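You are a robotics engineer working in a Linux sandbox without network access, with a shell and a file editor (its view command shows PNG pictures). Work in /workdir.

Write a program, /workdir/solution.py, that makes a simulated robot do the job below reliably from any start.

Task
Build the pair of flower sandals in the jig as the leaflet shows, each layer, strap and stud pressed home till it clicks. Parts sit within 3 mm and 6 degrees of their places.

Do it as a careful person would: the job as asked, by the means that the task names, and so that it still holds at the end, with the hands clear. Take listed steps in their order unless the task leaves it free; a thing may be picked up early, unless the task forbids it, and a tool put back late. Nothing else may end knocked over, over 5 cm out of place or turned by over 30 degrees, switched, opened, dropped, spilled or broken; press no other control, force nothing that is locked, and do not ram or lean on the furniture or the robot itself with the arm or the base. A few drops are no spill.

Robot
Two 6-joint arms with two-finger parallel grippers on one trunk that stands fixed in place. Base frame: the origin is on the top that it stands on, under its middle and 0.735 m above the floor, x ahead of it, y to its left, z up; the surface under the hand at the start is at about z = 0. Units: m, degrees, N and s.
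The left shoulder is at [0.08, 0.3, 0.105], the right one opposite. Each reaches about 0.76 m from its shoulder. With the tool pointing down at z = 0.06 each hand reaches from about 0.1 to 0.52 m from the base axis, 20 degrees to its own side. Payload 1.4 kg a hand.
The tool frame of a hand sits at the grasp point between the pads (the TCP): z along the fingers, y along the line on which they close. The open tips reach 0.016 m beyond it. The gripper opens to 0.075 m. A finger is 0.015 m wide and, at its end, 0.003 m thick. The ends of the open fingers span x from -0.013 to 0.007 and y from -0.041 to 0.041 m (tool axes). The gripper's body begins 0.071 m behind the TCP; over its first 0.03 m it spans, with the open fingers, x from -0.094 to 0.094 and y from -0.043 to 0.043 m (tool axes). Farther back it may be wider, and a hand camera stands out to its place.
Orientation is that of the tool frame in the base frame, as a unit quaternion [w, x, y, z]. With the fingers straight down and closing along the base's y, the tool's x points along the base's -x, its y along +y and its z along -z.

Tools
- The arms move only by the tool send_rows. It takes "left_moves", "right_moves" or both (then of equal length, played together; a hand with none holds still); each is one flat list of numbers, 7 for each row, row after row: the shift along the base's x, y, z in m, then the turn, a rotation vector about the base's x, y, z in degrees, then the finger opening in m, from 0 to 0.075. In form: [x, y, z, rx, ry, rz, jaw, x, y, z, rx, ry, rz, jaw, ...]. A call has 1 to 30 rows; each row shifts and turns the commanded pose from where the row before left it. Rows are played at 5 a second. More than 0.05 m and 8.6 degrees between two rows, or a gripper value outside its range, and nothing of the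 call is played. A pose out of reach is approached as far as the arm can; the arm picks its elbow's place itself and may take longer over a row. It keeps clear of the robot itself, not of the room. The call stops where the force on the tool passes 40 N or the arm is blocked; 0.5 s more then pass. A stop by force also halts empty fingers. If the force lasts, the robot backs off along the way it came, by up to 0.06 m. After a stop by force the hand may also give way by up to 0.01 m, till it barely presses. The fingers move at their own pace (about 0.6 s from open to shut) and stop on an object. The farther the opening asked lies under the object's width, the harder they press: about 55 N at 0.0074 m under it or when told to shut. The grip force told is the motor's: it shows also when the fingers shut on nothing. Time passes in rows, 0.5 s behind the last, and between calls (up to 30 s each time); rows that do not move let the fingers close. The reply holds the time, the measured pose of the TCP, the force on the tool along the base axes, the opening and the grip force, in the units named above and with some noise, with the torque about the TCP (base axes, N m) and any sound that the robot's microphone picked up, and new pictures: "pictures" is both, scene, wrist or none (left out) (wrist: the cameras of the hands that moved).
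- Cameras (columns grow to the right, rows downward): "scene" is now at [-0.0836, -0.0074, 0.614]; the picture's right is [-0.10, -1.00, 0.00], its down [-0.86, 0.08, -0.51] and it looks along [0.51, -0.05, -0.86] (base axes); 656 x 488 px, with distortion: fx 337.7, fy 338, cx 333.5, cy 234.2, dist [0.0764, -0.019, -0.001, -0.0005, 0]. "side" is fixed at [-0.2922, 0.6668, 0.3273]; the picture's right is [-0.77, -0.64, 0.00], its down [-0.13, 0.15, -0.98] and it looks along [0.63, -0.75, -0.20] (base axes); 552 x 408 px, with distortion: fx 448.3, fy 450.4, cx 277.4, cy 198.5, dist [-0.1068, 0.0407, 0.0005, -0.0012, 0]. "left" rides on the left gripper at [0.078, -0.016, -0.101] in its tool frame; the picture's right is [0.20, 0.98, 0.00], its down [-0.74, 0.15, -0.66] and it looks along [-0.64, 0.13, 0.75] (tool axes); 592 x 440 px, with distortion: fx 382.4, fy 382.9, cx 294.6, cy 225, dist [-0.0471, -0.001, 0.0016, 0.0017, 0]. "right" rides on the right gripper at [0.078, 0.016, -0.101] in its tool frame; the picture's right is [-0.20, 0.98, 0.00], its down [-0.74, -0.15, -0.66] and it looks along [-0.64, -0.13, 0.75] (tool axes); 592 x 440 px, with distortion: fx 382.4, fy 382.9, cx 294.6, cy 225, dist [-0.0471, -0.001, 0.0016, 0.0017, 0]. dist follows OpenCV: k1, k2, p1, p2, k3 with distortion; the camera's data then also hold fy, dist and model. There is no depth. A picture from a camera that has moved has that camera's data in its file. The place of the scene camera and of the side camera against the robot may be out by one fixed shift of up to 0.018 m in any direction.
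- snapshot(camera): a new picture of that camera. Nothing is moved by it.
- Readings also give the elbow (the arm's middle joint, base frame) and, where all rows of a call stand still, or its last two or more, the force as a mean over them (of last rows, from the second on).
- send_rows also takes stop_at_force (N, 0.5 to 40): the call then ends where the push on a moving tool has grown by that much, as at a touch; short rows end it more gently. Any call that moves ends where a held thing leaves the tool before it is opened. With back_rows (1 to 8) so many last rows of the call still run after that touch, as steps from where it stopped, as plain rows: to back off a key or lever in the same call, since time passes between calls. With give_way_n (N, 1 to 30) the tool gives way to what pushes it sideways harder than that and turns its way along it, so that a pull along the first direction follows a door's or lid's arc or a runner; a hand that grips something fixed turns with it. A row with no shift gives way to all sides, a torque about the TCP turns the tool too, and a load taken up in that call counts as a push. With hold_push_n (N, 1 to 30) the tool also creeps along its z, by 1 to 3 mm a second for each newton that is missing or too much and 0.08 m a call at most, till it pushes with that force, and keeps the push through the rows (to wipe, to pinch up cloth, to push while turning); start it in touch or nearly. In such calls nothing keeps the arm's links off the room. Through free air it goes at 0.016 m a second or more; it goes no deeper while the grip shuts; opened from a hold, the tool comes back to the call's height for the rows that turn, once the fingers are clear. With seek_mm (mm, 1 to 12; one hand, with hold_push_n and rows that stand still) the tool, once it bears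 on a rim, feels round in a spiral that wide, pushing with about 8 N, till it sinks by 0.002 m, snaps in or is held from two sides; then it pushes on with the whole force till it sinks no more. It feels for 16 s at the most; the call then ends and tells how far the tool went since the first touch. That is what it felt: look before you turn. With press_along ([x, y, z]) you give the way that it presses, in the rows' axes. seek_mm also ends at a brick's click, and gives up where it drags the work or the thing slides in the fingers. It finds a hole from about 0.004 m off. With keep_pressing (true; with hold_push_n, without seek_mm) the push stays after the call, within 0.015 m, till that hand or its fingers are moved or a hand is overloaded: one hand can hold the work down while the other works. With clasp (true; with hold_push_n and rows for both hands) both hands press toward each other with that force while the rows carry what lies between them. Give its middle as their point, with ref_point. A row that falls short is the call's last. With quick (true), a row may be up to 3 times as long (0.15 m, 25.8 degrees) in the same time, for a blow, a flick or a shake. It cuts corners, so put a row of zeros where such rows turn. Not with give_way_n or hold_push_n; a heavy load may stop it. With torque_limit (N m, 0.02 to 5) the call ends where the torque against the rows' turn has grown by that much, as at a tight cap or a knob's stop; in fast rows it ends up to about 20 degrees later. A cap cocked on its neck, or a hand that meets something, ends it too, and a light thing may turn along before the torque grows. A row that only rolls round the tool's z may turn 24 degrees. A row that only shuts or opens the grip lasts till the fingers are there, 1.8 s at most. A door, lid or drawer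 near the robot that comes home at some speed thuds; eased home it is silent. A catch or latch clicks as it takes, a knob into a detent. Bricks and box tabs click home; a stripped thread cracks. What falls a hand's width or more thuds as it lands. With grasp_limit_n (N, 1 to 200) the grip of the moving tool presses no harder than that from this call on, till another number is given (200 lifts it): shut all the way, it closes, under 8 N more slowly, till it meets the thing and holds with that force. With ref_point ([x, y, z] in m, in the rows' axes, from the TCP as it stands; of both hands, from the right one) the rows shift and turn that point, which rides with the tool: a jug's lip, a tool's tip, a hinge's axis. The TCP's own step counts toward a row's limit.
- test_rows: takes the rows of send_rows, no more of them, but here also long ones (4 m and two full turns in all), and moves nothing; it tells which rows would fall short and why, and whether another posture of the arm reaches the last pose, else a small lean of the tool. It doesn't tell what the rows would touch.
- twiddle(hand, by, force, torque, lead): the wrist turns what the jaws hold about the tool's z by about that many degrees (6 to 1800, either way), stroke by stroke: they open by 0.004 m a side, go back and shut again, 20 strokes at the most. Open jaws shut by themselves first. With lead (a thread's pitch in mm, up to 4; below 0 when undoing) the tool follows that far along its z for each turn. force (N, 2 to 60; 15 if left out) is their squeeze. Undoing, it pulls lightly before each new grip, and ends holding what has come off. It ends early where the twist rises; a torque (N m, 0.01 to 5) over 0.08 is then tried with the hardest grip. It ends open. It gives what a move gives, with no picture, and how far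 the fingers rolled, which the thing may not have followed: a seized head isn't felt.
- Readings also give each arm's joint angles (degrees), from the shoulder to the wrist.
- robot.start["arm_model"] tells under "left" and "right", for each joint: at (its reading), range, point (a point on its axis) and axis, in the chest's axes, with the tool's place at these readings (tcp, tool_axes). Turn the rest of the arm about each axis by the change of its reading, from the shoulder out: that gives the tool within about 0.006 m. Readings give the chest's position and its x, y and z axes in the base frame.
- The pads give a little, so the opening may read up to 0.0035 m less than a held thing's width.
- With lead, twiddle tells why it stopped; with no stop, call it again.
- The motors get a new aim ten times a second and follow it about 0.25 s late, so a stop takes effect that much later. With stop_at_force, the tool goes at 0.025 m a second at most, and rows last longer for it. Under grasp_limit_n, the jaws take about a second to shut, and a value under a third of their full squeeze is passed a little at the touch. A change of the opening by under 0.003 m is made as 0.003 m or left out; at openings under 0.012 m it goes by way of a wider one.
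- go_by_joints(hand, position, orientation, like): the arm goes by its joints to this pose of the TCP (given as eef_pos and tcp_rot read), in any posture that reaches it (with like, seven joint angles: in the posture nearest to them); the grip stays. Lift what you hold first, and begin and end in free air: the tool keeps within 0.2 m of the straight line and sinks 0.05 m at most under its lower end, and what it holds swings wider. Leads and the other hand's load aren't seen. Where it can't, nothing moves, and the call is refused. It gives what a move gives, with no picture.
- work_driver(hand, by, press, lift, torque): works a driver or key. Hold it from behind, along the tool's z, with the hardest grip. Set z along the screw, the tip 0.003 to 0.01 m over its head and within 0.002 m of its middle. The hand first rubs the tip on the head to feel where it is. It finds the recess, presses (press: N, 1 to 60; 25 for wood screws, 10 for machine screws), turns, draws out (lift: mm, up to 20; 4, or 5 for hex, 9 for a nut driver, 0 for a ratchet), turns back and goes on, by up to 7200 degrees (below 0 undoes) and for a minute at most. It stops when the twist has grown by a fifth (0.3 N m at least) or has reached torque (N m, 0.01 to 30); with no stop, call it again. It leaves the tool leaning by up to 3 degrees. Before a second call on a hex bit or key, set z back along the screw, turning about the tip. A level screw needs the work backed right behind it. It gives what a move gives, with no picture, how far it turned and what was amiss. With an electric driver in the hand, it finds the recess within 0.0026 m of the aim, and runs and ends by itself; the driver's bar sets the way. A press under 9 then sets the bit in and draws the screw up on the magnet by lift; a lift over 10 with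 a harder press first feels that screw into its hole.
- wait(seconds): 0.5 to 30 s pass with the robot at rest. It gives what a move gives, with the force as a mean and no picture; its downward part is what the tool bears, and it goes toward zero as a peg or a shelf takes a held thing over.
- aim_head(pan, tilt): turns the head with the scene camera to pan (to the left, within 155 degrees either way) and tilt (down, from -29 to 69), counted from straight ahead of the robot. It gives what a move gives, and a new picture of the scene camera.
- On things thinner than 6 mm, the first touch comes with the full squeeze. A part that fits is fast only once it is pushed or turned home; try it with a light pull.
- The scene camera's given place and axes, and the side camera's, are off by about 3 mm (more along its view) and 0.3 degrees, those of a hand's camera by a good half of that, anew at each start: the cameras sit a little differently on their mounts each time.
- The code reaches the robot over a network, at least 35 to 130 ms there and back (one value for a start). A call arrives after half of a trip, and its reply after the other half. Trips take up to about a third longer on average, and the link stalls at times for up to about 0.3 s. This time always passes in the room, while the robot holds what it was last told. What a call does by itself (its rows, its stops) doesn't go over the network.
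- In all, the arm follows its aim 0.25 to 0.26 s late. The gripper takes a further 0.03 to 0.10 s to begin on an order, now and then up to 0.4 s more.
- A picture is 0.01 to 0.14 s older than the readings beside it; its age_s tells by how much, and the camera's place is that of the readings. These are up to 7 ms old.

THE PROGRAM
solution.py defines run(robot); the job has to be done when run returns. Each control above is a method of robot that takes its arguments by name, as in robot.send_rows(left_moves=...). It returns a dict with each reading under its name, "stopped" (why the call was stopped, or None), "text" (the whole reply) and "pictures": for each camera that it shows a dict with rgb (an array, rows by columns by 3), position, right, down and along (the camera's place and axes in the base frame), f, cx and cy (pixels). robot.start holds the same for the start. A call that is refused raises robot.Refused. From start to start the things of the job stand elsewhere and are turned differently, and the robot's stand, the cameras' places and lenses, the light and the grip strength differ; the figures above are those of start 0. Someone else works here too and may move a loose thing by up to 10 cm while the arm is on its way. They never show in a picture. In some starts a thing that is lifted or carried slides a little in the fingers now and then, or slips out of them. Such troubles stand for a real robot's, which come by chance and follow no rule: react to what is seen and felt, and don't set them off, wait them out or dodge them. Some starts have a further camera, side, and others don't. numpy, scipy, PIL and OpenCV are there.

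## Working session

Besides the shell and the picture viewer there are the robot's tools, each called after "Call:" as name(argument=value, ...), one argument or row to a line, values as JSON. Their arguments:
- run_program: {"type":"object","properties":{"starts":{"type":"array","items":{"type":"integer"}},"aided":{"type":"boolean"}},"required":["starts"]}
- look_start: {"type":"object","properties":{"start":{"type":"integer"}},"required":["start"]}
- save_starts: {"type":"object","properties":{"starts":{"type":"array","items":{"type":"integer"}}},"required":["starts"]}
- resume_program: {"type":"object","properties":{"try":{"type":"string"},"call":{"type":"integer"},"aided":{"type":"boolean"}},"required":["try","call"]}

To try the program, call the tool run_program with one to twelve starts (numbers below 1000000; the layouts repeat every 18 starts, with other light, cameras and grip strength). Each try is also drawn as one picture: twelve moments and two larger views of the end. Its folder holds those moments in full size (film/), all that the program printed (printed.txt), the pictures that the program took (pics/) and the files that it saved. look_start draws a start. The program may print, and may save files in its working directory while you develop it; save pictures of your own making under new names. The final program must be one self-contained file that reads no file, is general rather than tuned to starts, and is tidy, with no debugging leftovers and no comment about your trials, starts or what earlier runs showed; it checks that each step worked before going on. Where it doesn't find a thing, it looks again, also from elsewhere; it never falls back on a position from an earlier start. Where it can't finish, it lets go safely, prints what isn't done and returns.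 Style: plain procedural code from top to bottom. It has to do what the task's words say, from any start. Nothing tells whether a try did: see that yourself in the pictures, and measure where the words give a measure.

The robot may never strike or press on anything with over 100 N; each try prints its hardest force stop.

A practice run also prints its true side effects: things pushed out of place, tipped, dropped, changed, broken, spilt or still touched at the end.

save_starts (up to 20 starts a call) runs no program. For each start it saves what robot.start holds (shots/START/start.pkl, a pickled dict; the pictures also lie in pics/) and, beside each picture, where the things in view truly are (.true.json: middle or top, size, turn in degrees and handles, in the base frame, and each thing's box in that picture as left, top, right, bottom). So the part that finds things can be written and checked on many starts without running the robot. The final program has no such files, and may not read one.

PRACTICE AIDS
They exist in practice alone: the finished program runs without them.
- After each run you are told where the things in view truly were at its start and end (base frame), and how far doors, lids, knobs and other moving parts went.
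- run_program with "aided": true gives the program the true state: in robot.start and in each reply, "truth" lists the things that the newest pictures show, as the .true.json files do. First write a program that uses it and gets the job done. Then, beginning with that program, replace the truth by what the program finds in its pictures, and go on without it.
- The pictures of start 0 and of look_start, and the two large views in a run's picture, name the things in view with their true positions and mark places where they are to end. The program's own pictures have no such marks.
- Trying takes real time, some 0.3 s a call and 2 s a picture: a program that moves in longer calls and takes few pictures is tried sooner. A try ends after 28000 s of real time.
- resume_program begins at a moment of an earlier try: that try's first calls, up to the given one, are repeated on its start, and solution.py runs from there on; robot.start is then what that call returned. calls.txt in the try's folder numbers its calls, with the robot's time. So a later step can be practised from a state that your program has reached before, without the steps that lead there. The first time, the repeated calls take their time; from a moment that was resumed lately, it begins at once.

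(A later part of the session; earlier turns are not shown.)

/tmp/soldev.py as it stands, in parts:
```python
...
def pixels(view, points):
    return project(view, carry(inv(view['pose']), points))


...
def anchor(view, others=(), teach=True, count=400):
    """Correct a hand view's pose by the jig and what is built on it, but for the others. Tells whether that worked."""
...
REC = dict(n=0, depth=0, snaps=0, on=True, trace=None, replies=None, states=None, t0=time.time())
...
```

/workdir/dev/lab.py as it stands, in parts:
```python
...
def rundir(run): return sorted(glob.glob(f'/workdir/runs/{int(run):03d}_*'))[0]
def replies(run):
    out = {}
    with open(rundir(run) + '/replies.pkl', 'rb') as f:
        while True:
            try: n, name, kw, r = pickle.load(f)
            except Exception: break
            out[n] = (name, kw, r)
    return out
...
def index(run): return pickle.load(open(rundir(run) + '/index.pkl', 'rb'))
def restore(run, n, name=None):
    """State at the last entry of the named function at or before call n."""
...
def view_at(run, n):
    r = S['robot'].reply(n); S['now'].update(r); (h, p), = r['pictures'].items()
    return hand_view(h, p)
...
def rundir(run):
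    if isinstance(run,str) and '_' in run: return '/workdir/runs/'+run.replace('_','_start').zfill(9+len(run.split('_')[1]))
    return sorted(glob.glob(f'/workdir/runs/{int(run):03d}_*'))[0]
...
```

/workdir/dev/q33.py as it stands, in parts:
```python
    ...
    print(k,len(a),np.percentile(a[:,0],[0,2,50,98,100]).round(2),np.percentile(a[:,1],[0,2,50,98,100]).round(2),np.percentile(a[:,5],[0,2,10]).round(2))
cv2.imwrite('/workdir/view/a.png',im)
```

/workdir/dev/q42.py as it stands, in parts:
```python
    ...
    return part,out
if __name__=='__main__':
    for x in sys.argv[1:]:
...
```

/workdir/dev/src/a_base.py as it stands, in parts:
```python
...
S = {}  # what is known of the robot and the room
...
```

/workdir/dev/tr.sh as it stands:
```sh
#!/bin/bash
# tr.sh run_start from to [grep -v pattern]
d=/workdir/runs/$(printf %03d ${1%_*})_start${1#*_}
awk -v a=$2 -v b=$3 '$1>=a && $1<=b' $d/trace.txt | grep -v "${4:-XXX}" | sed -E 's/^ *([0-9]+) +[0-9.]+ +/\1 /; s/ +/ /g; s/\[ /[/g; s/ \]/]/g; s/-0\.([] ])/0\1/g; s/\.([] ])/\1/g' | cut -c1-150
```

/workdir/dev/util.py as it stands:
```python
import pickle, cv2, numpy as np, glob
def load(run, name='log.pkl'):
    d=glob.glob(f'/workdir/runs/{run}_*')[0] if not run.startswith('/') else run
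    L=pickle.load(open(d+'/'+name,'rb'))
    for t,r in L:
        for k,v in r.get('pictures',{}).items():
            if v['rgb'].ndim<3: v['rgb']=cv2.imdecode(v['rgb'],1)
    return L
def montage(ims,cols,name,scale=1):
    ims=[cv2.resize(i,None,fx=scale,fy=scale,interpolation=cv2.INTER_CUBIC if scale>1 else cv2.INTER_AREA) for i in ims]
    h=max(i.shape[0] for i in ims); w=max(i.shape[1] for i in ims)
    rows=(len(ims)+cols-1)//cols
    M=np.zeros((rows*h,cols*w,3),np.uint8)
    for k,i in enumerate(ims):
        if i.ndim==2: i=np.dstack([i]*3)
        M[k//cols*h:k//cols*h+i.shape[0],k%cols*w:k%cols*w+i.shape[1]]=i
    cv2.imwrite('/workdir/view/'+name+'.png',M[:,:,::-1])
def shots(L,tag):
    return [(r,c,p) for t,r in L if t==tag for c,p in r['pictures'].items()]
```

```bash
cd /workdir/dev && cat lab.py; ls /workdir/runs/033_start49/ ; ls /workdir/runs/033_start49/pics | wc -l;  ls /workdir/runs/033_start49/pics | tail -5; bash tr.sh 33_49 0 460 | grep "make_out\|made out\|TROUBLE\|shove\|pick\|located\|guess" | cut -c1-150
```

```text
"""Offline tools: import the dev build, restore states, replay calls, draw overlays."""
import sys, pickle, glob, json, importlib.util, cv2, numpy as np
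src = open('/workdir/dev/sol.py').read() + open('/workdir/dev/tail.py').read()
open('/tmp/soldev.py', 'w').write(src)
exec(compile(src, '/tmp/soldev.py', 'exec'), globals())
from util import montage, load

def rundir(run): return sorted(glob.glob(f'/workdir/runs/{int(run):03d}_*'))[0]
def replies(run):
    out = {}
    with open(rundir(run) + '/replies.pkl', 'rb') as f:
        while True:
            try: n, name, kw, r = pickle.load(f)
            except Exception: break
            out[n] = (name, kw, r)
    return out
def picture(run, n, cam, meta):
    return dict(meta, rgb=cv2.imread(picture_files(run)[n, cam])[:, :, ::-1].copy())
@lru_cache(None)
def picture_files(run):
    out, R = {}, replies(run)
    for cam in ('left', 'right', 'scene', 'side'):
        files = sorted(glob.glob(rundir(run) + f'/pics/*_{cam}.png'), key=lambda f: int(os.path.basename(f).split('_')[0]))
        files = [f for f in files if not os.path.basename(f).startswith('000')]
        out.update({(n, cam): f for n, f in zip([n for n in R if cam in R[n][2]['pictures']], files)})
    return out
class Replay:
    class Refused(Exception): pass
    def __init__(self, run, n=0):
        self.run, self.R = run, replies(run); REC['n'] = n
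        self.start = pickle.load(open(rundir(run) + '/start.pkl', 'rb'))
    def reply(self, n):
        r = self.R[n][2]
        return dict(r, pictures={c: picture(self.run, n, c, p) for c, p in r['pictures'].items()})
    def __getattr__(self, name):
        def call(**kw):
            REC['n'] += 1
            if self.R[REC['n']][0] != name or kw.get('pictures') != self.R[REC['n']][1].get('pictures'): raise EOFError(f"replay diverges at {REC['n']}")
            return self.reply(REC['n'])
        return call
def index(run): return pickle.load(open(rundir(run) + '/index.pkl', 'rb'))
def restore(run, n, name=None):
    """State at the last entry of the named function at or before call n."""
    k = [e for e in index(run) if e[0] <= n and name in (None, e[1])][-1]
    with open(rundir(run) + '/states.pkl', 'rb') as f:
        f.seek(k[2]); state, args = pickle.load(f)
    robot = Replay(run, k[0])
    S.clear(); S.update(came={h: [PARKED] for h in SIDES}, barred={h: [] for h in SIDES}); S.update(state, robot=robot)
    now = S['now']; S['now'] = dict(robot.start)
    S['blank'] = {h: hand_view(h, robot.start['pictures'][h]) for h in SIDES} if all(h in robot.start['pictures'] for h in SIDES) else None
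    S['now'] = now; S['bench'] = bench_heights()
    return args
def view_at(run, n):
    r = S['robot'].reply(n); S['now'].update(r); (h, p), = r['pictures'].items()
    return hand_view(h, p)
def overlay(view, things, others=(), scale=2, box=None, colour=(0, 255, 0), im=None):
    if im is None: im = cv2.resize(view['rgb'].clip(0, 255).astype(np.uint8), None, fx=scale, fy=scale, interpolation=cv2.INTER_CUBIC)
    pts = visible_edges(view, things, others, 2)[0]
    for u, v in (pixels(view, pts) + 0.5) * scale - 0.5: cv2.circle(im, (int(round(u)), int(round(v))), 1, colour, -1) if scale > 2 else im.__setitem__((int(round(min(v, im.shape[0]-1))), int(round(min(u, im.shape[1]-1)))), colour)
    if box: im = im[box[1] * scale:box[3] * scale, box[0] * scale:box[2] * scale]
    return im
class Still:
    class Refused(Exception): pass
    def __init__(self, start): self.start = start
    def snapshot(self, camera): return dict(self.start)
    def aim_head(self, **kw): raise EOFError
def shot(n): return pickle.load(open(f'/workdir/shots/{n}/start.pkl', 'rb'))
def rundir(run):
    if isinstance(run,str) and '_' in run: return '/workdir/runs/'+run.replace('_','_start').zfill(9+len(run.split('_')[1]))
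    return sorted(glob.glob(f'/workdir/runs/{int(run):03d}_*'))[0]
def all_truth(run):
    T={}
    for t in pickle.load(open(rundir(run)+'/start.pkl','rb')).get('truth',[]): T[t['name'],tuple(t['centre'])]=t
    for n,(name,kw,r) in replies(run).items():
        for t in r.get('truth') or []: T[t['name'],tuple(t['centre'])]=t
    return list(T.values())
def survey_views(run):
    restore(run,10**6,'survey'); S['hands']=[h for h in SIDES if S['lessons'][h]]
    R=S['robot'].R; views=[view_at(run,n) for n in R if R[n][1].get('pictures')=='wrist']
    return [v for v in views if v['hand'] in S['hands']]
def crop(v,things,s=4,w=60,h=50,others=()):
    u=pixels(v,skin(things[0])).mean(0).astype(int); x0,y0=int(np.clip(u[0]-w,0,592-2*w)),int(np.clip(u[1]-h,0,440-2*h))
    return overlay(v,things,others,scale=s,box=(x0,y0,x0+2*w,y0+2*h))
def truths(run,n,word):
    return [(np.round(np.array(t['centre'])*1000).astype(int).tolist(),t['yaw'],t['tilt']) for t in Replay(run).R[n][2].get('truth') or [] if word in t['name']]
def show(run,n,s=4,w=60,h=50):
    """Overlay of what the function that took picture n made of it."""
    names=[e for e in index(run) if e[0]==n-1 and e[1] in('locate','inspect','aim_at_seat')]
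    if not names:
        restore(run,n,'deliver'); v=view_at(run,n); sense_grip(v); return crop(v,[held_thing(v,S['held']['pose'])],s,w,h)
    name=names[-1][1]; a=restore(run,n-1,name); v=view_at(run,n)
    if name=='aim_at_seat':
        sense_grip(v); th=held_thing(v,S['held']['pose']); im=crop(v,[th],s,w,h); return im
    part=a[1]
    if name=='locate': f=sighting(v,part,5)
    else:
        anchor(v,[part],False); f=fit([v],[part],origin(part['pose']),spread((1.5,1.5,1.5,1.5,1.5,3)),landmarks())
    return crop(v,[dict(part,pose=f['motion']@part['pose'])],s,w,h,[t for t in known() if t is not part])
calls.txt
film
film.png
index.pkl
pics
printed.txt
replies.pkl
solution.py
start.pkl
states.pkl
trace.txt
536
1713_right.png
1716_right.json
1716_right.png
1719_right.json
1719_right.png
2 make_out left stud [35 0.9 20.3]
8 guess 8 0.47 [30.1 -4.1 24.8 -0.9 144.2 2.1]
8 guess 8 0.56 [31.5 -3.3 23.7 53.2 146.8 0.8]
8 guess 8 0.55 [30.5 -3.8 25.5 24.6 154.6 -0.1]
8 guess 8 0.53 [31.3 -3.4 24 81.3 133.7 9.2]
8 guess 8 0.57 [31.9 -3.1 24.5 101.9 125.3 6.2]
8 made out [31.9 -3.1 24.5 101.9 125.3 6.2] tilt 161 level True truth [337 -45 21] yaw 152.0 tilt 103 z [0.01, 0.032] | mine [331.9 -45.6 24.5] 3s
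8 shove left stud
8 shove plan left [11.2 -3 19.1 0 -21.3 0] [90 0 0] 0.3s
13 located [31.2 -3.7 24.5 99.8 127 6.7] truth [337 -45 21] yaw 152.0 tilt 103 z [0.01, 0.032] | mine [331.2 -46.2 24.5]
27 make_out left stud [54.1 -12.6 48.2]
33 guess 0.3 0.58 [67.9 -14.3 16.8 -0.2 0.2 2.3]
33 guess 8 0.72 [66.9 -18.9 21.3 -61.4 69 48.2]
33 guess 8 0.57 [65.2 -18.7 21.9 -47.2 79.5 43.9]
33 guess 8 0.67 [65.2 -18.7 20.8 -41.5 69 47.2]
33 guess 8 0.60 [67.8 -19.2 20.7 -69 57.2 67.8]
33 guess 8 0.50 [68 -19.2 21 -73.7 59.9 79]
33 made out [66.9 -18.9 21.3 -61.4 69 48.2] tilt 89 level True truth [372 -54 21] yaw -124.0 tilt 90 z [0.012, 0.029] | mine [366.9 -61.4 21.3] 3s
33 shove left stud
33 TROUBLE plan_shove the left stud can be neither grasped nor pushed clear
44 make_out left stud [57.3 -14.4 47.8]
51 guess 0.3 0.48 [68.9 -14.2 14.3 -0.2 0.6 1]
51 guess 8 0.60 [67.2 -18.5 17.4 -34.2 59.9 63.3]
51 guess 8 0.48 [68.3 -17.4 17.3 -41.7 38.9 67.8]
51 guess 8 0.57 [66.3 -17.6 17.1 -32.9 60.9 40.8]
51 guess 8 0.58 [68.4 -17.8 15.7 -28.2 43.4 84.7]
51 guess 8 0.53 [67.9 -18.8 18.9 -58.4 61.8 57.8]
51 made out [67.9 -18.8 18.9 -58.4 61.8 57.8] tilt 81 level True truth [372 -54 21] yaw -124.0 tilt 90 z [0.012, 0.029] | mine [367.9 -61.3 18.9] 3s
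51 shove left stud
51 TROUBLE plan_shove the left stud can be neither grasped nor pushed clear
59 make_out left stud [69.1 -14 20.3]
65 guess 0.3 0.62 [68.2 -15.5 14.9 0.3 0.2 -3.8]
65 guess 8 0.65 [68.6 -16.8 14.8 -28.1 20.2 118.4]
65 guess 8 0.57 [67 -15.5 17.2 -15.5 27.4 61.1]
65 guess 8 0.64 [67.7 -17.6 19 -43.1 37.8 80.9]
65 guess 8 0.69 [67.8 -15.8 17.2 -22.9 20.9 81.1]
65 guess 8 0.65 [67.2 -15.1 17.3 -14.7 19.8 52.3]
65 made out [67.8 -15.8 17.2 -22.9 20.9 81.1] tilt 28 level True truth [372 -54 21] yaw -124.0 tilt 90 z [0.012, 0.029] | mine [367.8 -58.3 17.2] 3s
65 shove left stud
65 shove plan left [47.1 -2.1 21.5 -3.8 -29 -14.7] [86.9 -23.3 0] 0.6s
69 located [66.8 -17.1 17.2 -22.5 21.2 79.5] truth [372 -54 21] yaw -124.0 tilt 90 z [0.012, 0.029] | mine [366.8 -59.6 17.2]
84 make_out left stud [68.8 -10.7 20]
91 guess 0.3 0.53 [68.4 -12.1 17.2 0 -0.4 3]
91 guess 8 0.74 [69.3 -15.5 16.7 -39.4 18.5 77.8]
91 guess 8 0.70 [67.8 -16.4 16.6 -37.1 50.1 60.1]
91 guess 8 0.94 [72.5 -15.2 21.1 -110.4 35.6 104.1]
91 guess 8 0.70 [69 -15.2 16.3 -33.8 17.2 78]
91 guess 8 0.72 [69.2 -15.7 16.4 -36.5 25.4 95.2]
91 made out [69.3 -15.5 16.7 -39.4 18.5 77.8] tilt 40 level True truth [372 -52 21] yaw -122.0 tilt 98 z [0.011, 0.03] | mine [369.3 -58 16.7] 3s
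91 shove left stud
91 shove plan left [50.3 -1.1 19.1 -2.7 -20.3 -14.8] [58 -15.5 0] 0.6s
96 located [71.1 -16 16.8 -39.5 18.4 78.1] truth [372 -52 21] yaw -122.0 tilt 98 z [0.011, 0.03] | mine [371.1 -58.5 16.7]
110 make_out left stud [91.5 2.8 20.2]
116 guess 0.3 0.54 [92.4 3.7 16 0.1 0.2 0.1]
116 guess 8 0.54 [95.5 0.2 18.6 -79.2 42 113.5]
116 guess 8 0.56 [92.9 2.9 16.1 -11.3 5.6 119.7]
116 guess 8 0.61 [91.4 3.9 16.1 -0.2 19.5 -37.8]
116 guess 8 0.58 [94.8 6.7 17.6 66.3 33.1 -110]
116 guess 8 0.50 [91.9 5 15.6 15.5 20.1 -81.7]
116 made out [91.4 3.9 16.1 -0.2 19.5 -37.8] tilt 19 level True truth [396 -36 21] yaw 40.0 tilt 98 z [0.011, 0.03] | mine [391.4 -38.6 16.1] 3s
116 pick left stud right grip [0 -2.6 18.8 11.8 -11.8 89.4] seating True
120 TROUBLE locate the left stud is not where it was
176 make_out left stud [91.6 3.6 20.4]
184 guess 8 0.59 [89.1 -0.1 19.5 -32.1 75.8 34.7]
184 guess 8 0.50 [89.2 -0.7 19.9 -38.9 81 41.9]
184 guess 8 0.75 [95.6 -0.3 20.7 -106.9 45.2 93]
184 guess 8 0.75 [95.6 -0.3 20.7 -105 58.3 100.1]
184 guess 8 0.54 [88.8 0.4 18.9 -34.1 78.7 33.3]
184 made out [95.6 -0.3 20.7 -105 58.3 100.1] tilt 97 level True truth [396 -36 21] yaw 40.0 tilt 98 z [0.011, 0.03] | mine [395.6 -42.8 20.7] 5s
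184 pick left stud left grip [-11.7 0 10.8 -92.7 0 154.3] seating False
189 TROUBLE locate the left stud is not where it was
244 make_out left stud [92 4.6 20.4]
251 guess 0.3 0.53 [92.2 3.2 17.1 0.1 0 4.6]
251 guess 8 0.52 [93.4 3 16.9 -15.8 0.8 139]
251 guess 8 0.64 [96.1 -0.3 20 -97 44.7 104.9]
251 guess 8 0.59 [92.8 4 17.1 -3.6 -11.9 154]
251 guess 8 0.44 [93 4.2 17.2 11.6 8.1 -132.5]
251 guess 8 0.58 [96.2 6.8 19.4 92.3 35.7 -110.3]
251 made out [96.1 -0.3 20 -97 44.7 104.9] tilt 87 level True truth [396 -36 21] yaw 40.0 tilt 98 z [0.011, 0.03] | mine [396.1 -42.8 20] 6s
251 pick left stud left grip [-11.7 0 10.8 -92.7 0 154.3] seating False
256 TROUBLE locate the left stud is not where it was
308 make_out left stud [92.3 3.1 19.9]
315 guess 8 0.57 [95.8 -0.1 19.7 -94.8 36.6 115.4]
315 guess 8 0.71 [95.5 -0.7 21.1 -107.6 36.8 88.3]
315 guess 8 0.71 [95.4 -0.5 20.8 -105.8 52.7 95.8]
315 guess 8 0.70 [95.5 -0.4 20.7 -104.6 55.4 96.3]
315 guess 8 0.71 [95.6 -0.9 21.6 -108.6 30 84.2]
315 made out [95.5 -0.7 21.1 -107.6 36.8 88.3] tilt 97 level True truth [396 -36 21] yaw 40.0 tilt 98 z [0.011, 0.03] | mine [395.5 -43.2 21.1] 5s
315 pick left stud right grip [-12.3 0 3.7 -132.7 0 121.6] seating False
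320 located [96.4 -0.5 21.2 -109.1 34.5 90] truth [396 -36 21] yaw 40.0 tilt 98 z [0.011, 0.03] | mine [396.4 -43 21.1]
322 located [96.3 -0.5 21.2 -108.3 35.7 89.1] truth [396 -36 21] yaw 40.0 tilt 98 z [0.011, 0.03] | mine [396.3 -43 21.1]
385 make_out left stud [120.3 -128.2 6.3]
392 guess 0.3 0.73 [120 -126.5 2.1 0.1 0 1.1]
392 guess 8 0.75 [120.7 -126.5 1.8 -11.8 -4.7 178.4]
392 guess 8 0.74 [120.8 -126.2 1.8 13.1 5.5 -161.5]
392 guess 8 0.77 [120.8 -126.2 1.9 13.1 2.9 -142.9]
392 guess 8 0.74 [120.6 -126.5 1.7 -10.2 -6.8 144.3]
392 guess 8 0.76 [120.7 -126.4 2 -10.4 -5.9 157.1]
392 made out [120 -126.5 0 0.1 0 1.1] tilt 0 level True truth [425 -167 7] yaw 176.0 tilt 98 z [-0.003, 0.016] | mine [420 -169 0] 5s
392 pick left stud right grip [0 1.5 17.5 0 0 90] seating True
396 located [120.2 -123.8 0 0.1 0 3] truth [425 -167 7] yaw 176.0 tilt 98 z [-0.003, 0.016] | mine [420.2 -166.3 0]
398 located [119.9 -123.7 0 0.1 0 3.2] truth [425 -167 7] yaw 176.0 tilt 98 z [-0.003, 0.016] | mine [419.9 -166.2 0]
```

```bash
cd /workdir/dev && ls /workdir/runs/033_start49/pics | grep png | sort -n | head -8; python - <<'E'
from lab import *
R=replies('33_49')
for cam in ('left','right','scene','side'):
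    print(cam,len([n for n in R if cam in R[n][2]['pictures']]),len(glob.glob(rundir('33_49')+f'/pics/*_{cam}.png')))
E
awk '/^def resting/,/^def sole_guesses/' src/d_find.py; awk '/^def middle_of/,/^def learn_from_soles/' src/d_find.py; awk '/^def follow_leads/,0' src/d_find.py; grep -n "def grounded" -A12 src/*.py
```

```text
1002_right.png
1004_right.png
1006_right.png
1008_right.png
1010_right.png
1015_left.png
1023_right.png
1025_right.png
left 64 64
right 203 204
scene 0 0
side 0 0
def resting(kind, side):
    """The ways in which a part rests on a level top. A strap is taken to lie with its toe edge up."""
    if kind not in STRAPS:
        return [np.eye(4)]
    _, _, width, half = STRAPS[kind]
    skew = np.degrees(np.arctan(0.83 * STAGGER / half * side))
    return [shift(z=width / 2 + 0.7) @ turn('y', -90.8) @ turn('z', -skew), shift(z=TAB)]


def overturned(kind):
    """A sole upside down in its own place; its outline is then that of the other side's."""
    return shift(z=KINDS[kind]['top']) @ turn('x', 180)


def best_views(views, thing, count):
    """The views that show most of a thing, and largest."""
    points = skin(thing)[::9]
    worth = [(sample(view['free'], pixels(view, points)) > 6).mean() ** 2
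             * view['pose'][2, 3] / norm(view['pose'][:3, 3] - thing['pose'][:3, 3]) ** 2 for view in views]
    return [views[i] for i in np.argsort(worth)[::-1][:count]]


def rated(views, thing, sway, yaw):
    """A guess fitted to the views, with a rating of how well edges and colour bear it out."""
    others, pivot = known(), origin(thing['pose'])
    found = fit(views, [thing], pivot, spread((sway, sway, 1.5, 0.4, 0.4, yaw)), others)
    seeming = dict(thing, pose=found['motion'] @ thing['pose'])
    rating = found['quality'] * min(1, found['seen'] / 30) * colour_rating(views, seeming, others)
    return dict(thing, pose=slid(thing['pose'], seeming['pose']), rating=rating)


def sole_guesses(views, kind, side):
def middle_of(thing):
    return shift(*skin(thing).mean(0))


def best_placed(views, things, covariance):
    """Guesses, each moved to where it roughly fits the first view, from the best to the worst in all views."""
    scored = []
    for thing in things:
        pivot = middle_of(thing)
        found = [rough_fit([view], [thing], pivot, covariance, count=150, finest=2) for view in views]
        scored.append((-sum(score for _, score in found), moved([thing], pivot @ twist(found[0][0]) @ inv(pivot))[0]))
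    return [thing for _, thing in sorted(scored, key=lambda one: one[0])]


def small_guesses(views, kind, side):
    guesses = []
    for view, point, ground in blobs(views, kind) + (flower_outlines(views) if kind == 'flower' else []):
        eye, things = view['pose'][:3, 3], []
        for rest in resting(kind, side):
            for yaw in range(0, 360 // KINDS[kind]['turns'], 15):
                thing = dict(kind=kind, side=side, pose=turn('z', yaw) @ rest)
                middle = skin(thing).mean(0)
                x, y, _ = eye + (point - eye) * (ground + middle[2] - eye[2]) / (point[2] - eye[2]) - middle
                things.append(dict(thing, pose=shift(x, y, ground) @ thing['pose']))
        if len(things) > 3:
            things = best_placed([view], things, spread((6, 6, 0.1, 0.1, 0.1, 5)))
        for guess in (rated([view], thing, 3, 5) for thing in things[:3]):
            if guess['rating'] > 0.42:
                again = [rated([one], guess, 2.5, 3)['rating'] for one in best_views(views, guess, 3) if one is not view]
                guesses.append(dict(guess, rating=0.7 * guess['rating'] + 0.3 * max(again + [0.5 * guess['rating']])))
    return guesses


def found_at(part, pose, level):
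    if part['kind'] in STRAPS and part['pose'] is not None:
        # Its ends look alike: take the way round that it has had to turn less for.
        pose = min((pose, pose @ turn('z', 180)), key=lambda one: norm(offset(part['pose'], one)[3:]))
    part.update(pose=pose, lost=False, level=level)


def identify(views, kinds):
    """Find the parts that are lost in the views. Of guesses at one place, the best rated holds."""
    missing = {}
    for part in S['parts']:
        if part['lost'] and part['kind'] in kinds:
            handed = part['kind'] in SOLES or part['kind'] in STRAPS
            missing.setdefault((part['kind'], part['side'] if handed else 1), []).append(part)
    guesses = [guess for kind, side in missing
               for guess in (sole_guesses if kind in SOLES else small_guesses)(views, kind, side)]
    for guess in sorted(guesses, key=lambda one: -one['rating']):
        sole, parts = guess['kind'] in SOLES, missing[guess['kind'], guess['side']]
        free = all(norm(skin(guess).mean(0) - skin(thing).mean(0)) > 45 if sole
                   else apart(skin(guess)[::2], skin(thing)[::2]) > 2.5
                   for thing in known()[1:] if (thing['kind'] in SOLES) == sole)
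        if parts and free and guess['rating'] > 0.42:
            found_at(parts.pop(0 if guess['pose'][1, 3] > 0 else -1), guess['pose'], True)
            if guess['kind'] == 'footbed' and abs(guess['pose'][2, 3] - STAND) < 1:
                S['stands'].append(carry(guess['pose'], np.mgrid[-57:58:3, -24:25:3, 0:1].reshape(3, -1).T))


def learn_from_soles(views):
def follow_leads(part, views):
    """Look closely at what has a lost part's colour and its outline or size."""
    if part['kind'] in SOLES:
        leads = best_leads([(-guess['rating'], None, guess['pose'][:3, 3], 0) for side in SIDES.values()
                            for guess in sole_guesses(views, part['kind'], side) if unclaimed(guess['pose'])])
    else:
        leads = blobs(views, part['kind'])
    for _, point, _ in leads[:4]:
        if part['lost']:
            make_out(part, point)


def search(part):
    """Look for a lost part round where it last was, and then all over the table."""
    for radius in (70, 170, None, None)[np.clip(part['misses'] - 1, 0, 2):]:
        if part['lost'] and part['fallen'] and part['kind'] in SOLES:
            make_out(part, part['pose'][:3, 3] * (1, 1, 0.2))
        if part['lost'] and (radius is None or part['pose'] is not None):
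            points = table_points(part['pose'][:3, 3] if radius else None, radius)
            views = survey(points) if len(points) else []
            if views and (part['kind'] == 'flower' or not part['fallen']):
                identify(views, KINDS)
            if views and part['lost']:
                follow_leads(part, views)
    if part['lost']:
        raise Trouble(f"the {part['name']} is nowhere to be seen")


src/a_base.py:381:def grounded(part, pose, gap=0.):
src/a_base.py-382-    """The pose raised or lowered till the part is the gap above the table."""
src/a_base.py-383-    return shift(z=gap - skin(dict(part, pose=pose))[:, 2].min()) @ pose
src/a_base.py-384-
src/a_base.py-385-
```

```bash
cd /workdir/dev && python - <<'E'
from lab import *
R=replies('33_49')
a=[(n,c) for n in R for c in R[n][2]['pictures']]
f=sorted([(int(os.path.basename(x).split('_')[0]),os.path.basename(x).split('_')[1][:-4]) for x in glob.glob(rundir('33_49')+'/pics/*.png')])
print(a[:8],a[-4:]); print(f[:8],f[-4:])
E
```

```text
[(2, 'right'), (4, 'right'), (6, 'right'), (8, 'right'), (13, 'left'), (21, 'right'), (23, 'right'), (25, 'right')] [(695, 'right'), (700, 'right'), (703, 'right'), (706, 'right')]
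[(1002, 'right'), (1004, 'right'), (1006, 'right'), (1008, 'right'), (1010, 'right'), (1015, 'left'), (1023, 'right'), (1025, 'right')] [(1708, 'right'), (1713, 'right'), (1716, 'right'), (1719, 'right')]
```

```bash
cd /workdir/dev && python - <<'E'
s=open('lab.py').read()
s=s.replace("""        out.update({(n, cam): f for n, f in zip([n for n in R if cam in R[n][2]['pictures']], files)})""","""        calls = [n for n in R if cam in R[n][2]['pictures']]
        if len(files) == len(calls) + 1 and int(os.path.basename(files[0]).split('_')[0]) > 50: files = files[1:]
        out.update({(n, cam): f for n, f in zip(calls, files)})""")
open('lab.py','w').write(s)
E
grep -l "made out" /workdir/runs/*/trace.txt | while read f; do d=$(basename $(dirname $f)); awk -v d=$d '/make_out .* stud/{n=$1;f=1;next} /make_out/{f=0} /made out/ && f{print d, n, $0}' $f; done | sed -E 's/ +/ /g' | sed -E 's/ [0-9]+ [0-9.]+ made out \[[^]]*\]//' | cut -c1-140; cat tail.py | head -90
```

```text
030_start49 794 tilt 62 level True truth [525. -2. 7.] yaw -18.0 tilt 103 z [-0.004, 0.018] | mine [519.8 -3. 6.1] 5s
030_start49 826 tilt 0 level True truth [ 447. -183. 6.] yaw 138.0 tilt 180 z [0.0, 0.013] | mine [ 443. -186.2 5.8] 5s
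030_start49 938 tilt 57 level True truth [337. -45. 21.] yaw 152.0 tilt 103 z [0.01, 0.032] | mine [336.1 -44. 18.2] 5s
030_start49 946 tilt 55 level True truth [337. -45. 21.] yaw 152.0 tilt 103 z [0.01, 0.032] | mine [333.1 -50.4 18.2] 3s
030_start49 960 tilt 31 level True truth [337. -45. 21.] yaw 152.0 tilt 103 z [0.01, 0.032] | mine [334.7 -48.7 17.3] 3s
030_start49 1014 tilt 42 level True truth [337. -45. 21.] yaw 152.0 tilt 103 z [0.01, 0.032] | mine [335.9 -44.6 16.5] 3s
030_start49 1068 tilt 20 level True truth [337. -45. 21.] yaw 152.0 tilt 103 z [0.01, 0.032] | mine [334.1 -47.8 17.7] 3s
030_start49 1132 tilt 36 level True truth [337. -45. 21.] yaw 152.0 tilt 103 z [0.01, 0.032] | mine [335.3 -44.4 16.7] 4s
030_start51 781 tilt 0 level True truth [463. 97. 6.] yaw -16.0 tilt 0 z [0.0, 0.013] | mine [473.6 96. 0. ] 4s
031_start49 58 tilt 180 level True truth [ 447. -183. 6.] yaw 138.0 tilt 180 z [0.0, 0.013] | mine [ 442.9 -185.7 12.2] 2s
031_start49 76 tilt 76 level True truth [ 450. -162. 7.] yaw -180.0 tilt 98 z [-0.003, 0.016] | mine [ 445.6 -160.4 6.6] 3s
031_start49 104 tilt 0 level True truth [ 449. -182. 6.] yaw 33.0 tilt 0 z [0.0, 0.013] | mine [ 444.3 -185. 0. ] 3s
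032_start49 2 tilt 57 level True truth [337. -45. 21.] yaw 152.0 tilt 103 z [0.01, 0.032] | mine [336.2 -44.2 18.4] 3s
032_start49 23 tilt 49 level True truth [343. -47. 21.] yaw 163.0 tilt 98 z [0.011, 0.03] | mine [337.6 -50.8 17. ] 3s
032_start49 43 tilt 72 level True truth [343. -47. 21.] yaw 163.0 tilt 98 z [0.011, 0.03] | mine [336.7 -52.5 19.3] 3s
032_start49 71 tilt 73 level True truth [343. -47. 21.] yaw 163.0 tilt 98 z [0.011, 0.03] | mine [341.1 -52.2 19.9] 3s
032_start49 95 tilt 47 level True truth [339. -47. 21.] yaw -167.0 tilt 98 z [0.011, 0.03] | mine [337.7 -46.6 17.7] 3s
032_start49 123 tilt 59 level True truth [339. -47. 21.] yaw -167.0 tilt 98 z [0.011, 0.03] | mine [337. -48.2 5.9] 3s
032_start49 180 188 2223.7 made out LOST truth [339. -47. 21.] yaw -167.0 tilt 98 z [0.011, 0.03] | mine [337. -48.2 5.9] 2s
032_start49 188 194 2238.1 made out LOST truth [339. -47. 21.] yaw -167.0 tilt 98 z [0.011, 0.03] | mine [337. -48.2 5.9] 3s
032_start49 194 202 2261.8 made out LOST truth [339. -47. 21.] yaw -167.0 tilt 98 z [0.011, 0.03] | mine [337. -48.2 5.9] 3s
032_start49 246 252 2362.5 made out LOST truth [339. -47. 21.] yaw -167.0 tilt 98 z [0.011, 0.03] | mine [337. -48.2 5.9] 3s
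032_start49 252 258 2380.5 made out LOST truth [339. -47. 21.] yaw -167.0 tilt 98 z [0.011, 0.03] | mine [337. -48.2 5.9] 2s
032_start49 258 tilt 73 level True truth [339. -47. 21.] yaw -167.0 tilt 98 z [0.011, 0.03] | mine [335.2 -52.7 17.9] 3s
032_start49 314 tilt 26 level True truth [339. -47. 21.] yaw -167.0 tilt 98 z [0.011, 0.03] | mine [335.4 -48.1 16.9] 3s
032_start49 373 379 2649.8 made out LOST truth [317. -50. 21.] yaw -128.0 tilt 90 z [0.011, 0.031] | mine [220.4 -43.8 16.2] 2s
032_start49 379 387 2676.8 made out LOST truth [317. -50. 21.] yaw -128.0 tilt 90 z [0.011, 0.031] | mine [220.4 -43.8 16.2] 2s
032_start49 387 393 2693.7 made out LOST truth [317. -50. 21.] yaw -128.0 tilt 90 z [0.011, 0.031] | mine [220.4 -43.8 16.2] 2s
032_start49 438 446 2810.5 made out LOST truth [317. -50. 21.] yaw -128.0 tilt 90 z [0.011, 0.031] | mine [220.4 -43.8 16.2] 3s
032_start49 446 453 2832.2 made out LOST truth [317. -50. 21.] yaw -128.0 tilt 90 z [0.011, 0.031] | mine [220.4 -43.8 16.2] 3s
032_start49 453 461 2854.5 made out LOST truth [317. -50. 21.] yaw -128.0 tilt 90 z [0.011, 0.031] | mine [220.4 -43.8 16.2] 3s
032_start49 461 467 2869.2 made out LOST truth [317. -50. 21.] yaw -128.0 tilt 90 z [0.011, 0.031] | mine [220.4 -43.8 16.2] 3s
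032_start49 517 tilt 0 level True truth [317. -50. 21.] yaw -128.0 tilt 90 z [0.011, 0.031] | mine [312.8 -50.9 14.7] 3s
032_start49 580 587 3112.5 made out LOST truth [317. -50. 21.] yaw -128.0 tilt 90 z [0.011, 0.031] | mine [312.8 -50.9 14.7] 2s
032_start49 587 594 3137.2 made out LOST truth [317. -50. 21.] yaw -128.0 tilt 90 z [0.011, 0.031] | mine [312.8 -50.9 14.7] 2s
032_start49 594 601 3160.3 made out LOST truth [317. -50. 21.] yaw -128.0 tilt 90 z [0.011, 0.031] | mine [312.8 -50.9 14.7] 3s
032_start49 601 607 3180.5 made out LOST truth [317. -50. 21.] yaw -128.0 tilt 90 z [0.011, 0.031] | mine [312.8 -50.9 14.7] 2s
032_start49 652 tilt 51 level True truth [317. -50. 21.] yaw -128.0 tilt 90 z [0.011, 0.031] | mine [311.1 -55.3 16.1] 3s
032_start49 704 tilt 0 level True truth [317. -50. 21.] yaw -128.0 tilt 90 z [0.011, 0.031] | mine [311.2 -51.6 18. ] 3s
032_start49 819 826 3646.0 made out LOST truth [311. -52. 21.] yaw -98.0 tilt 89 z [0.011, 0.031] | mine [179. -50.7 18.2] 3s
032_start49 826 832 3667.4 made out LOST truth [311. -52. 21.] yaw -98.0 tilt 89 z [0.011, 0.031] | mine [179. -50.7 18.2] 3s
032_start49 832 839 3691.2 made out LOST truth [ 498. -373. 6.] yaw -52.0 tilt 0 z [0.0, 0.013] | mine [179. -50.7 18.2] 3s
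033_start49 2 tilt 161 level True truth [337. -45. 21.] yaw 152.0 tilt 103 z [0.01, 0.032] | mine [331.9 -45.6 24.5] 3s
033_start49 27 tilt 89 level True truth [372. -54. 21.] yaw -124.0 tilt 90 z [0.012, 0.029] | mine [366.9 -61.4 21.3] 3s
033_start49 44 tilt 81 level True truth [372. -54. 21.] yaw -124.0 tilt 90 z [0.012, 0.029] | mine [367.9 -61.3 18.9] 3s
033_start49 59 tilt 28 level True truth [372. -54. 21.] yaw -124.0 tilt 90 z [0.012, 0.029] | mine [367.8 -58.3 17.2] 3s
033_start49 84 tilt 40 level True truth [372. -52. 21.] yaw -122.0 tilt 98 z [0.011, 0.03] | mine [369.3 -58. 16.7] 3s
033_start49 110 tilt 19 level True truth [396. -36. 21.] yaw 40.0 tilt 98 z [0.011, 0.03] | mine [391.4 -38.6 16.1] 3s
033_start49 176 tilt 97 level True truth [396. -36. 21.] yaw 40.0 tilt 98 z [0.011, 0.03] | mine [395.6 -42.8 20.7] 5s
033_start49 244 tilt 87 level True truth [396. -36. 21.] yaw 40.0 tilt 98 z [0.011, 0.03] | mine [396.1 -42.8 20. ] 6s
033_start49 308 tilt 97 level True truth [396. -36. 21.] yaw 40.0 tilt 98 z [0.011, 0.03] | mine [395.5 -43.2 21.1] 5s
033_start49 385 tilt 0 level True truth [ 425. -167. 7.] yaw 176.0 tilt 98 z [-0.003, 0.016] | mine [ 420. -169. 0.] 5s
033_start49 545 tilt 25 level True truth [166. -30. 7.] yaw 178.0 tilt 98 z [-0.003, 0.016] | mine [164.2 -32.9 2.9] 4s
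033_start49 608 tilt 97 level True truth [166. -30. 7.] yaw 178.0 tilt 98 z [-0.003, 0.016] | mine [161.7 -27.2 7.6] 3s
033_start49 681 tilt 8 level True truth [157. -39. 7.] yaw -144.0 tilt 98 z [-0.003, 0.016] | mine [152.1 -41.5 1. ] 4s
033_start49 681 706 3195.2 TROUBLE aim_at_seat the jig cannot be made out


# ================= development only
import pickle, time, traceback, os
np.set_printoptions(precision=1, suppress=True, linewidth=220)
REC = dict(n=0, depth=0, snaps=0, on=True, trace=None, replies=None, states=None, t0=time.time())
OPT = dict()
#OPTS


def note(*words):
    line = f"{REC['n']:4d} {S['now']['clock'] if 'now' in S else 0:6.1f} " + '  ' * REC['depth'] + ' '.join(str(w) for w in words)
    if REC['trace']:
        REC['trace'].write(line + '\n'); REC['trace'].flush()
    else:
        print(line)


class Spy:
    def __init__(self, robot):
        self.r, self.start, self.Refused = robot, robot.start, robot.Refused

    def __getattr__(self, name):
        def call(**kw):
            reply = getattr(self.r, name)(**kw)
            REC['n'] += 1
            if REC['replies']:
                slim = dict(reply, pictures={c: {k: v for k, v in p.items() if k != 'rgb'} for c, p in reply.get('pictures', {}).items()})
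                pickle.dump((REC['n'], name, kw, slim), REC['replies']); REC['replies'].flush()
            if reply.get('stopped') or reply.get('heard') or 'out of reach' in reply['text']:
                note('!!', reply.get('stopped'), reply.get('heard'), 'OOR' * ('out of reach' in reply['text']))
            return reply
        return call


def brief(x):
    if isinstance(x, dict):
        if 'name' in x: return x['name']
        if 'quality' in x: return f"q={x['quality']:.2f} n={x['seen']} {x['twist']}"
        if 'grip' in x: return f"{x['part']['name']} {x['hand']} grip {untwist(x['grip'] @ DOWN)} seating {x['seating']}"
        if 'rgb' in x: return 'view'
        return 'dict'
    if isinstance(x, np.ndarray):
        return str(untwist(x)) if x.shape == (4, 4) else str(x) if x.size <= 6 else f'array{x.shape}'
    if isinstance(x, (list, tuple)): return f'[{len(x)}]'
    if isinstance(x, float): return f'{x:.2f}'
    return getattr(x, '__name__', str(x))


def snapshot(name, args):
    if REC['states']:
        state = {k: v for k, v in S.items() if k not in ('robot', 'bench', 'blank', 'came')}
        if state.get('held'): state['held'] = {k: v for k, v in state['held'].items() if k != 'maps'}
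        args = tuple({k: v for k, v in a.items() if k != 'maps'} if isinstance(a, dict) and 'maps' in a else a for a in args)
        state['now'] = {k: v for k, v in S['now'].items() if k != 'pictures'}
        REC['index'].append((REC['n'], name, REC['states'].tell()))
        pickle.dump((state, args), REC['states']); REC['states'].flush()
        pickle.dump(REC['index'], open('index.pkl', 'wb'))


def traced(name, enter, keep, after=None):
    inner = globals()[name]

    def outer(*args, **kw):
        if keep: snapshot(name, args)
        if enter: note(name, *[brief(a) for a in args])
        REC['depth'] += enter
        t = time.process_time()
        try:
            result = inner(*args, **kw)
        except Trouble as trouble:
            REC['depth'] -= enter
            if not hasattr(trouble, 'told'): note('TROUBLE', name, trouble)
            trouble.told = 1
            raise
        REC['depth'] -= enter
        t = time.process_time() - t
        if after: after(result, args, t)
        return result
    outer.__name__ = name
    globals()[name] = outer


def truth_of(part):
    at = (inv(S['base']) @ part['pose'])[:3, 3] if part['pose'] is not None else np.zeros(3)
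    word = {'tread': 'tread', 'midsole': 'midsole', 'flower': 'strap flower'}.get(part['kind'], part['kind'])
    near = [t for t in S['now'].get('truth') or [] if word in t['name']]
    if near:
        t = min(near, key=lambda t: norm(np.array(t['centre'][:2]) * 1000 - at[:2]))
        return f"truth {np.array(t['centre']) * 1000} yaw {t['yaw']} tilt {t['tilt']} z {t['foot_top_z']} | mine {at}"
```

```bash
cd /workdir/dev && cat > q44.py <<'E'
import lab,sys
from lab import *
CASES=[('30_49',794,103,-18),('30_49',826,180,0),('30_51',781,0,0),('31_49',58,180,0),('31_49',76,98,180),('31_49',104,0,0),('33_49',385,98,176),('33_49',545,98,178),('33_49',608,98,178),('33_49',681,98,-144),
('33_49',110,98,40),('33_49',176,98,40),('33_49',244,98,40),('33_49',308,98,40),('33_49',27,90,-124),('33_49',59,90,-124),('33_49',84,98,-122),('33_49',2,103,152),('30_49',938,103,152),('32_49',71,98,163),('32_49',517,90,-128)]
def case_views(run,n0):
    a=restore(run,n0,'make_out'); R=S['robot'].R
    n0=REC['n']; n1=min(e[0] for e in index(run) if e[0]>n0)
    ns=[n for n in range(n0+1,n1+1) if R[n][1].get('pictures')=='wrist'][:3]
    vs=[view_at(run,n) for n in ns]
    for v in vs: anchor(v,(),teach=False)
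    part=[p for p in S['parts'] if p['name']==a[0]['name']][0]
    return part,a[1],vs
if __name__=='__main__':
    lab.note=lambda *a:None
    ims=[]
    for run,n,tilt,yaw in CASES[:12]:
        part,point,vs=case_views(run,n)
        for v in vs:
            u=pixels(v,point[None])[0].astype(int); w=32
            x0,y0=int(np.clip(u[0]-w,0,592-2*w)),int(np.clip(u[1]-w,0,440-2*w))
            im=cv2.resize(v['rgb'].clip(0,255).astype(np.uint8)[y0:y0+2*w,x0:x0+2*w],None,fx=3,fy=3,interpolation=cv2.INTER_CUBIC)
            cv2.putText(im,f'{run}:{n} t{tilt}',(2,12),0,0.45,(0,255,0),1); ims.append(im)
    rows=[np.hstack(ims[i:i+6]) for i in range(0,len(ims)-5,6)]
    cv2.imwrite('/workdir/view/a.png',np.vstack(rows)[:,:,::-1])
E
python q44.py; grep -n "stud" src/a_base.py; awk '/^def shape/,/^def skin/' src/a_base.py | grep -n -i -A14 "stud"; awk '/^def colour_share/,/^def ground_edges/' src/d_find.py; awk '/^def patches/,/^def flower_outlines/' src/d_find.py
```

```text
32:    'stud': dict(on='toe strap', seat=(0, 0, 36.2), entry=5.5, click=True, turns=24, width=13, top=12.2),
34:SOLES, ROUND = ('tread', 'midsole', 'footbed'), ('cushion', 'stud')
348:    if kind == 'stud':
def colour_share(views, thing, others=()):
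    """How much of the thing, as far as it is in sight, has the colour of its kind."""
    points, votes = skin(thing)[::3], []
    for view in views:
        uv = pixels(view, points)
        seen = (sample(view['free'], uv) > 2) & ~hidden(points, view['pose'][:3, 3], others)
        votes.append(COLOURS[thing['kind']](*sample(tint(view), uv[seen]).T))
    votes = np.concatenate(votes)
    return votes.mean() if len(votes) else 0


def colour_rating(views, thing, others):
    return np.clip(colour_share(views, thing, others) / 0.5, 0.7 if thing['kind'] == 'flower' else 0, 1)


def ground_edges(views, z, farthest):
def patches(view, kind):
    """A mask of what has a kind's colour and is no known thing."""
    mask = (COLOURS[kind](*np.moveaxis(tint(view), 2, 0)) & (view['free'] > 2)).astype(np.uint8)
    for thing in known():
        if thing['kind'] == kind or (thing['kind'] in STRAPS and kind in STRAPS):
            radius = int(3 * view['f'] / norm(view['pose'][:3, 3] - thing['pose'][:3, 3])) + 1
            for u, v in pixels(view, skin(thing)[::2]).clip(-999, 999).astype(int).tolist():
                cv2.circle(mask, (u, v), radius, 0, -1)
    return cv2.morphologyEx(cv2.morphologyEx(mask, cv2.MORPH_OPEN, np.ones((3, 3))), cv2.MORPH_CLOSE, np.ones((5, 5)))


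def best_leads(found):
    """Leads in the order of the prices that they begin with, without these, and two at most for one place."""
    kept = []
    for _, view, point, ground in sorted(found, key=lambda one: one[0]):
        if sum(norm(point - before) < 18 for _, before, _ in kept) < 2:
            kept.append((view, point, ground))
    return kept


def blobs(views, kind):
    """Patches of a kind's colour and size, as (view, the point that it shows, the height of the ground there)."""
    found, heights = [], chart()['tips']
    for view in views:
        _, labels, stats, centres = cv2.connectedComponentsWithStats(patches(view, kind))
        for label in np.flatnonzero(stats[:, 4] > 40)[1:]:
            ray = view['pose'][:3, :3] @ unit(np.r_[(centres[label] - view['centre']) / view['f'], 1])
            way = view['pose'][:3, 3] + ray * np.arange(60., 480)[:, None]
            middle = 11 if kind in STRAPS else 0.55 * KINDS[kind]['top']
            hits = np.flatnonzero(way[:, 2] < height_at(heights, way) + middle)
            if len(hits) and height_at(S['bench'], way[hits[0]] + ((0, 0, 0), (15, 0, 0))).max() < 10:
                distance, low, high = 60 + hits[0], *BLOB_AREAS[kind]
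                cut = view['free'][labels == label].min() < 4
                if low < stats[label, 4] * (distance / view['f']) ** 2 < high:
                    found.append((distance / -ray[2] + 500 * cut, view, way[hits[0]], height_at(heights, way[hits[0]])))
    return best_leads(found)


def flower_outlines(views):
```

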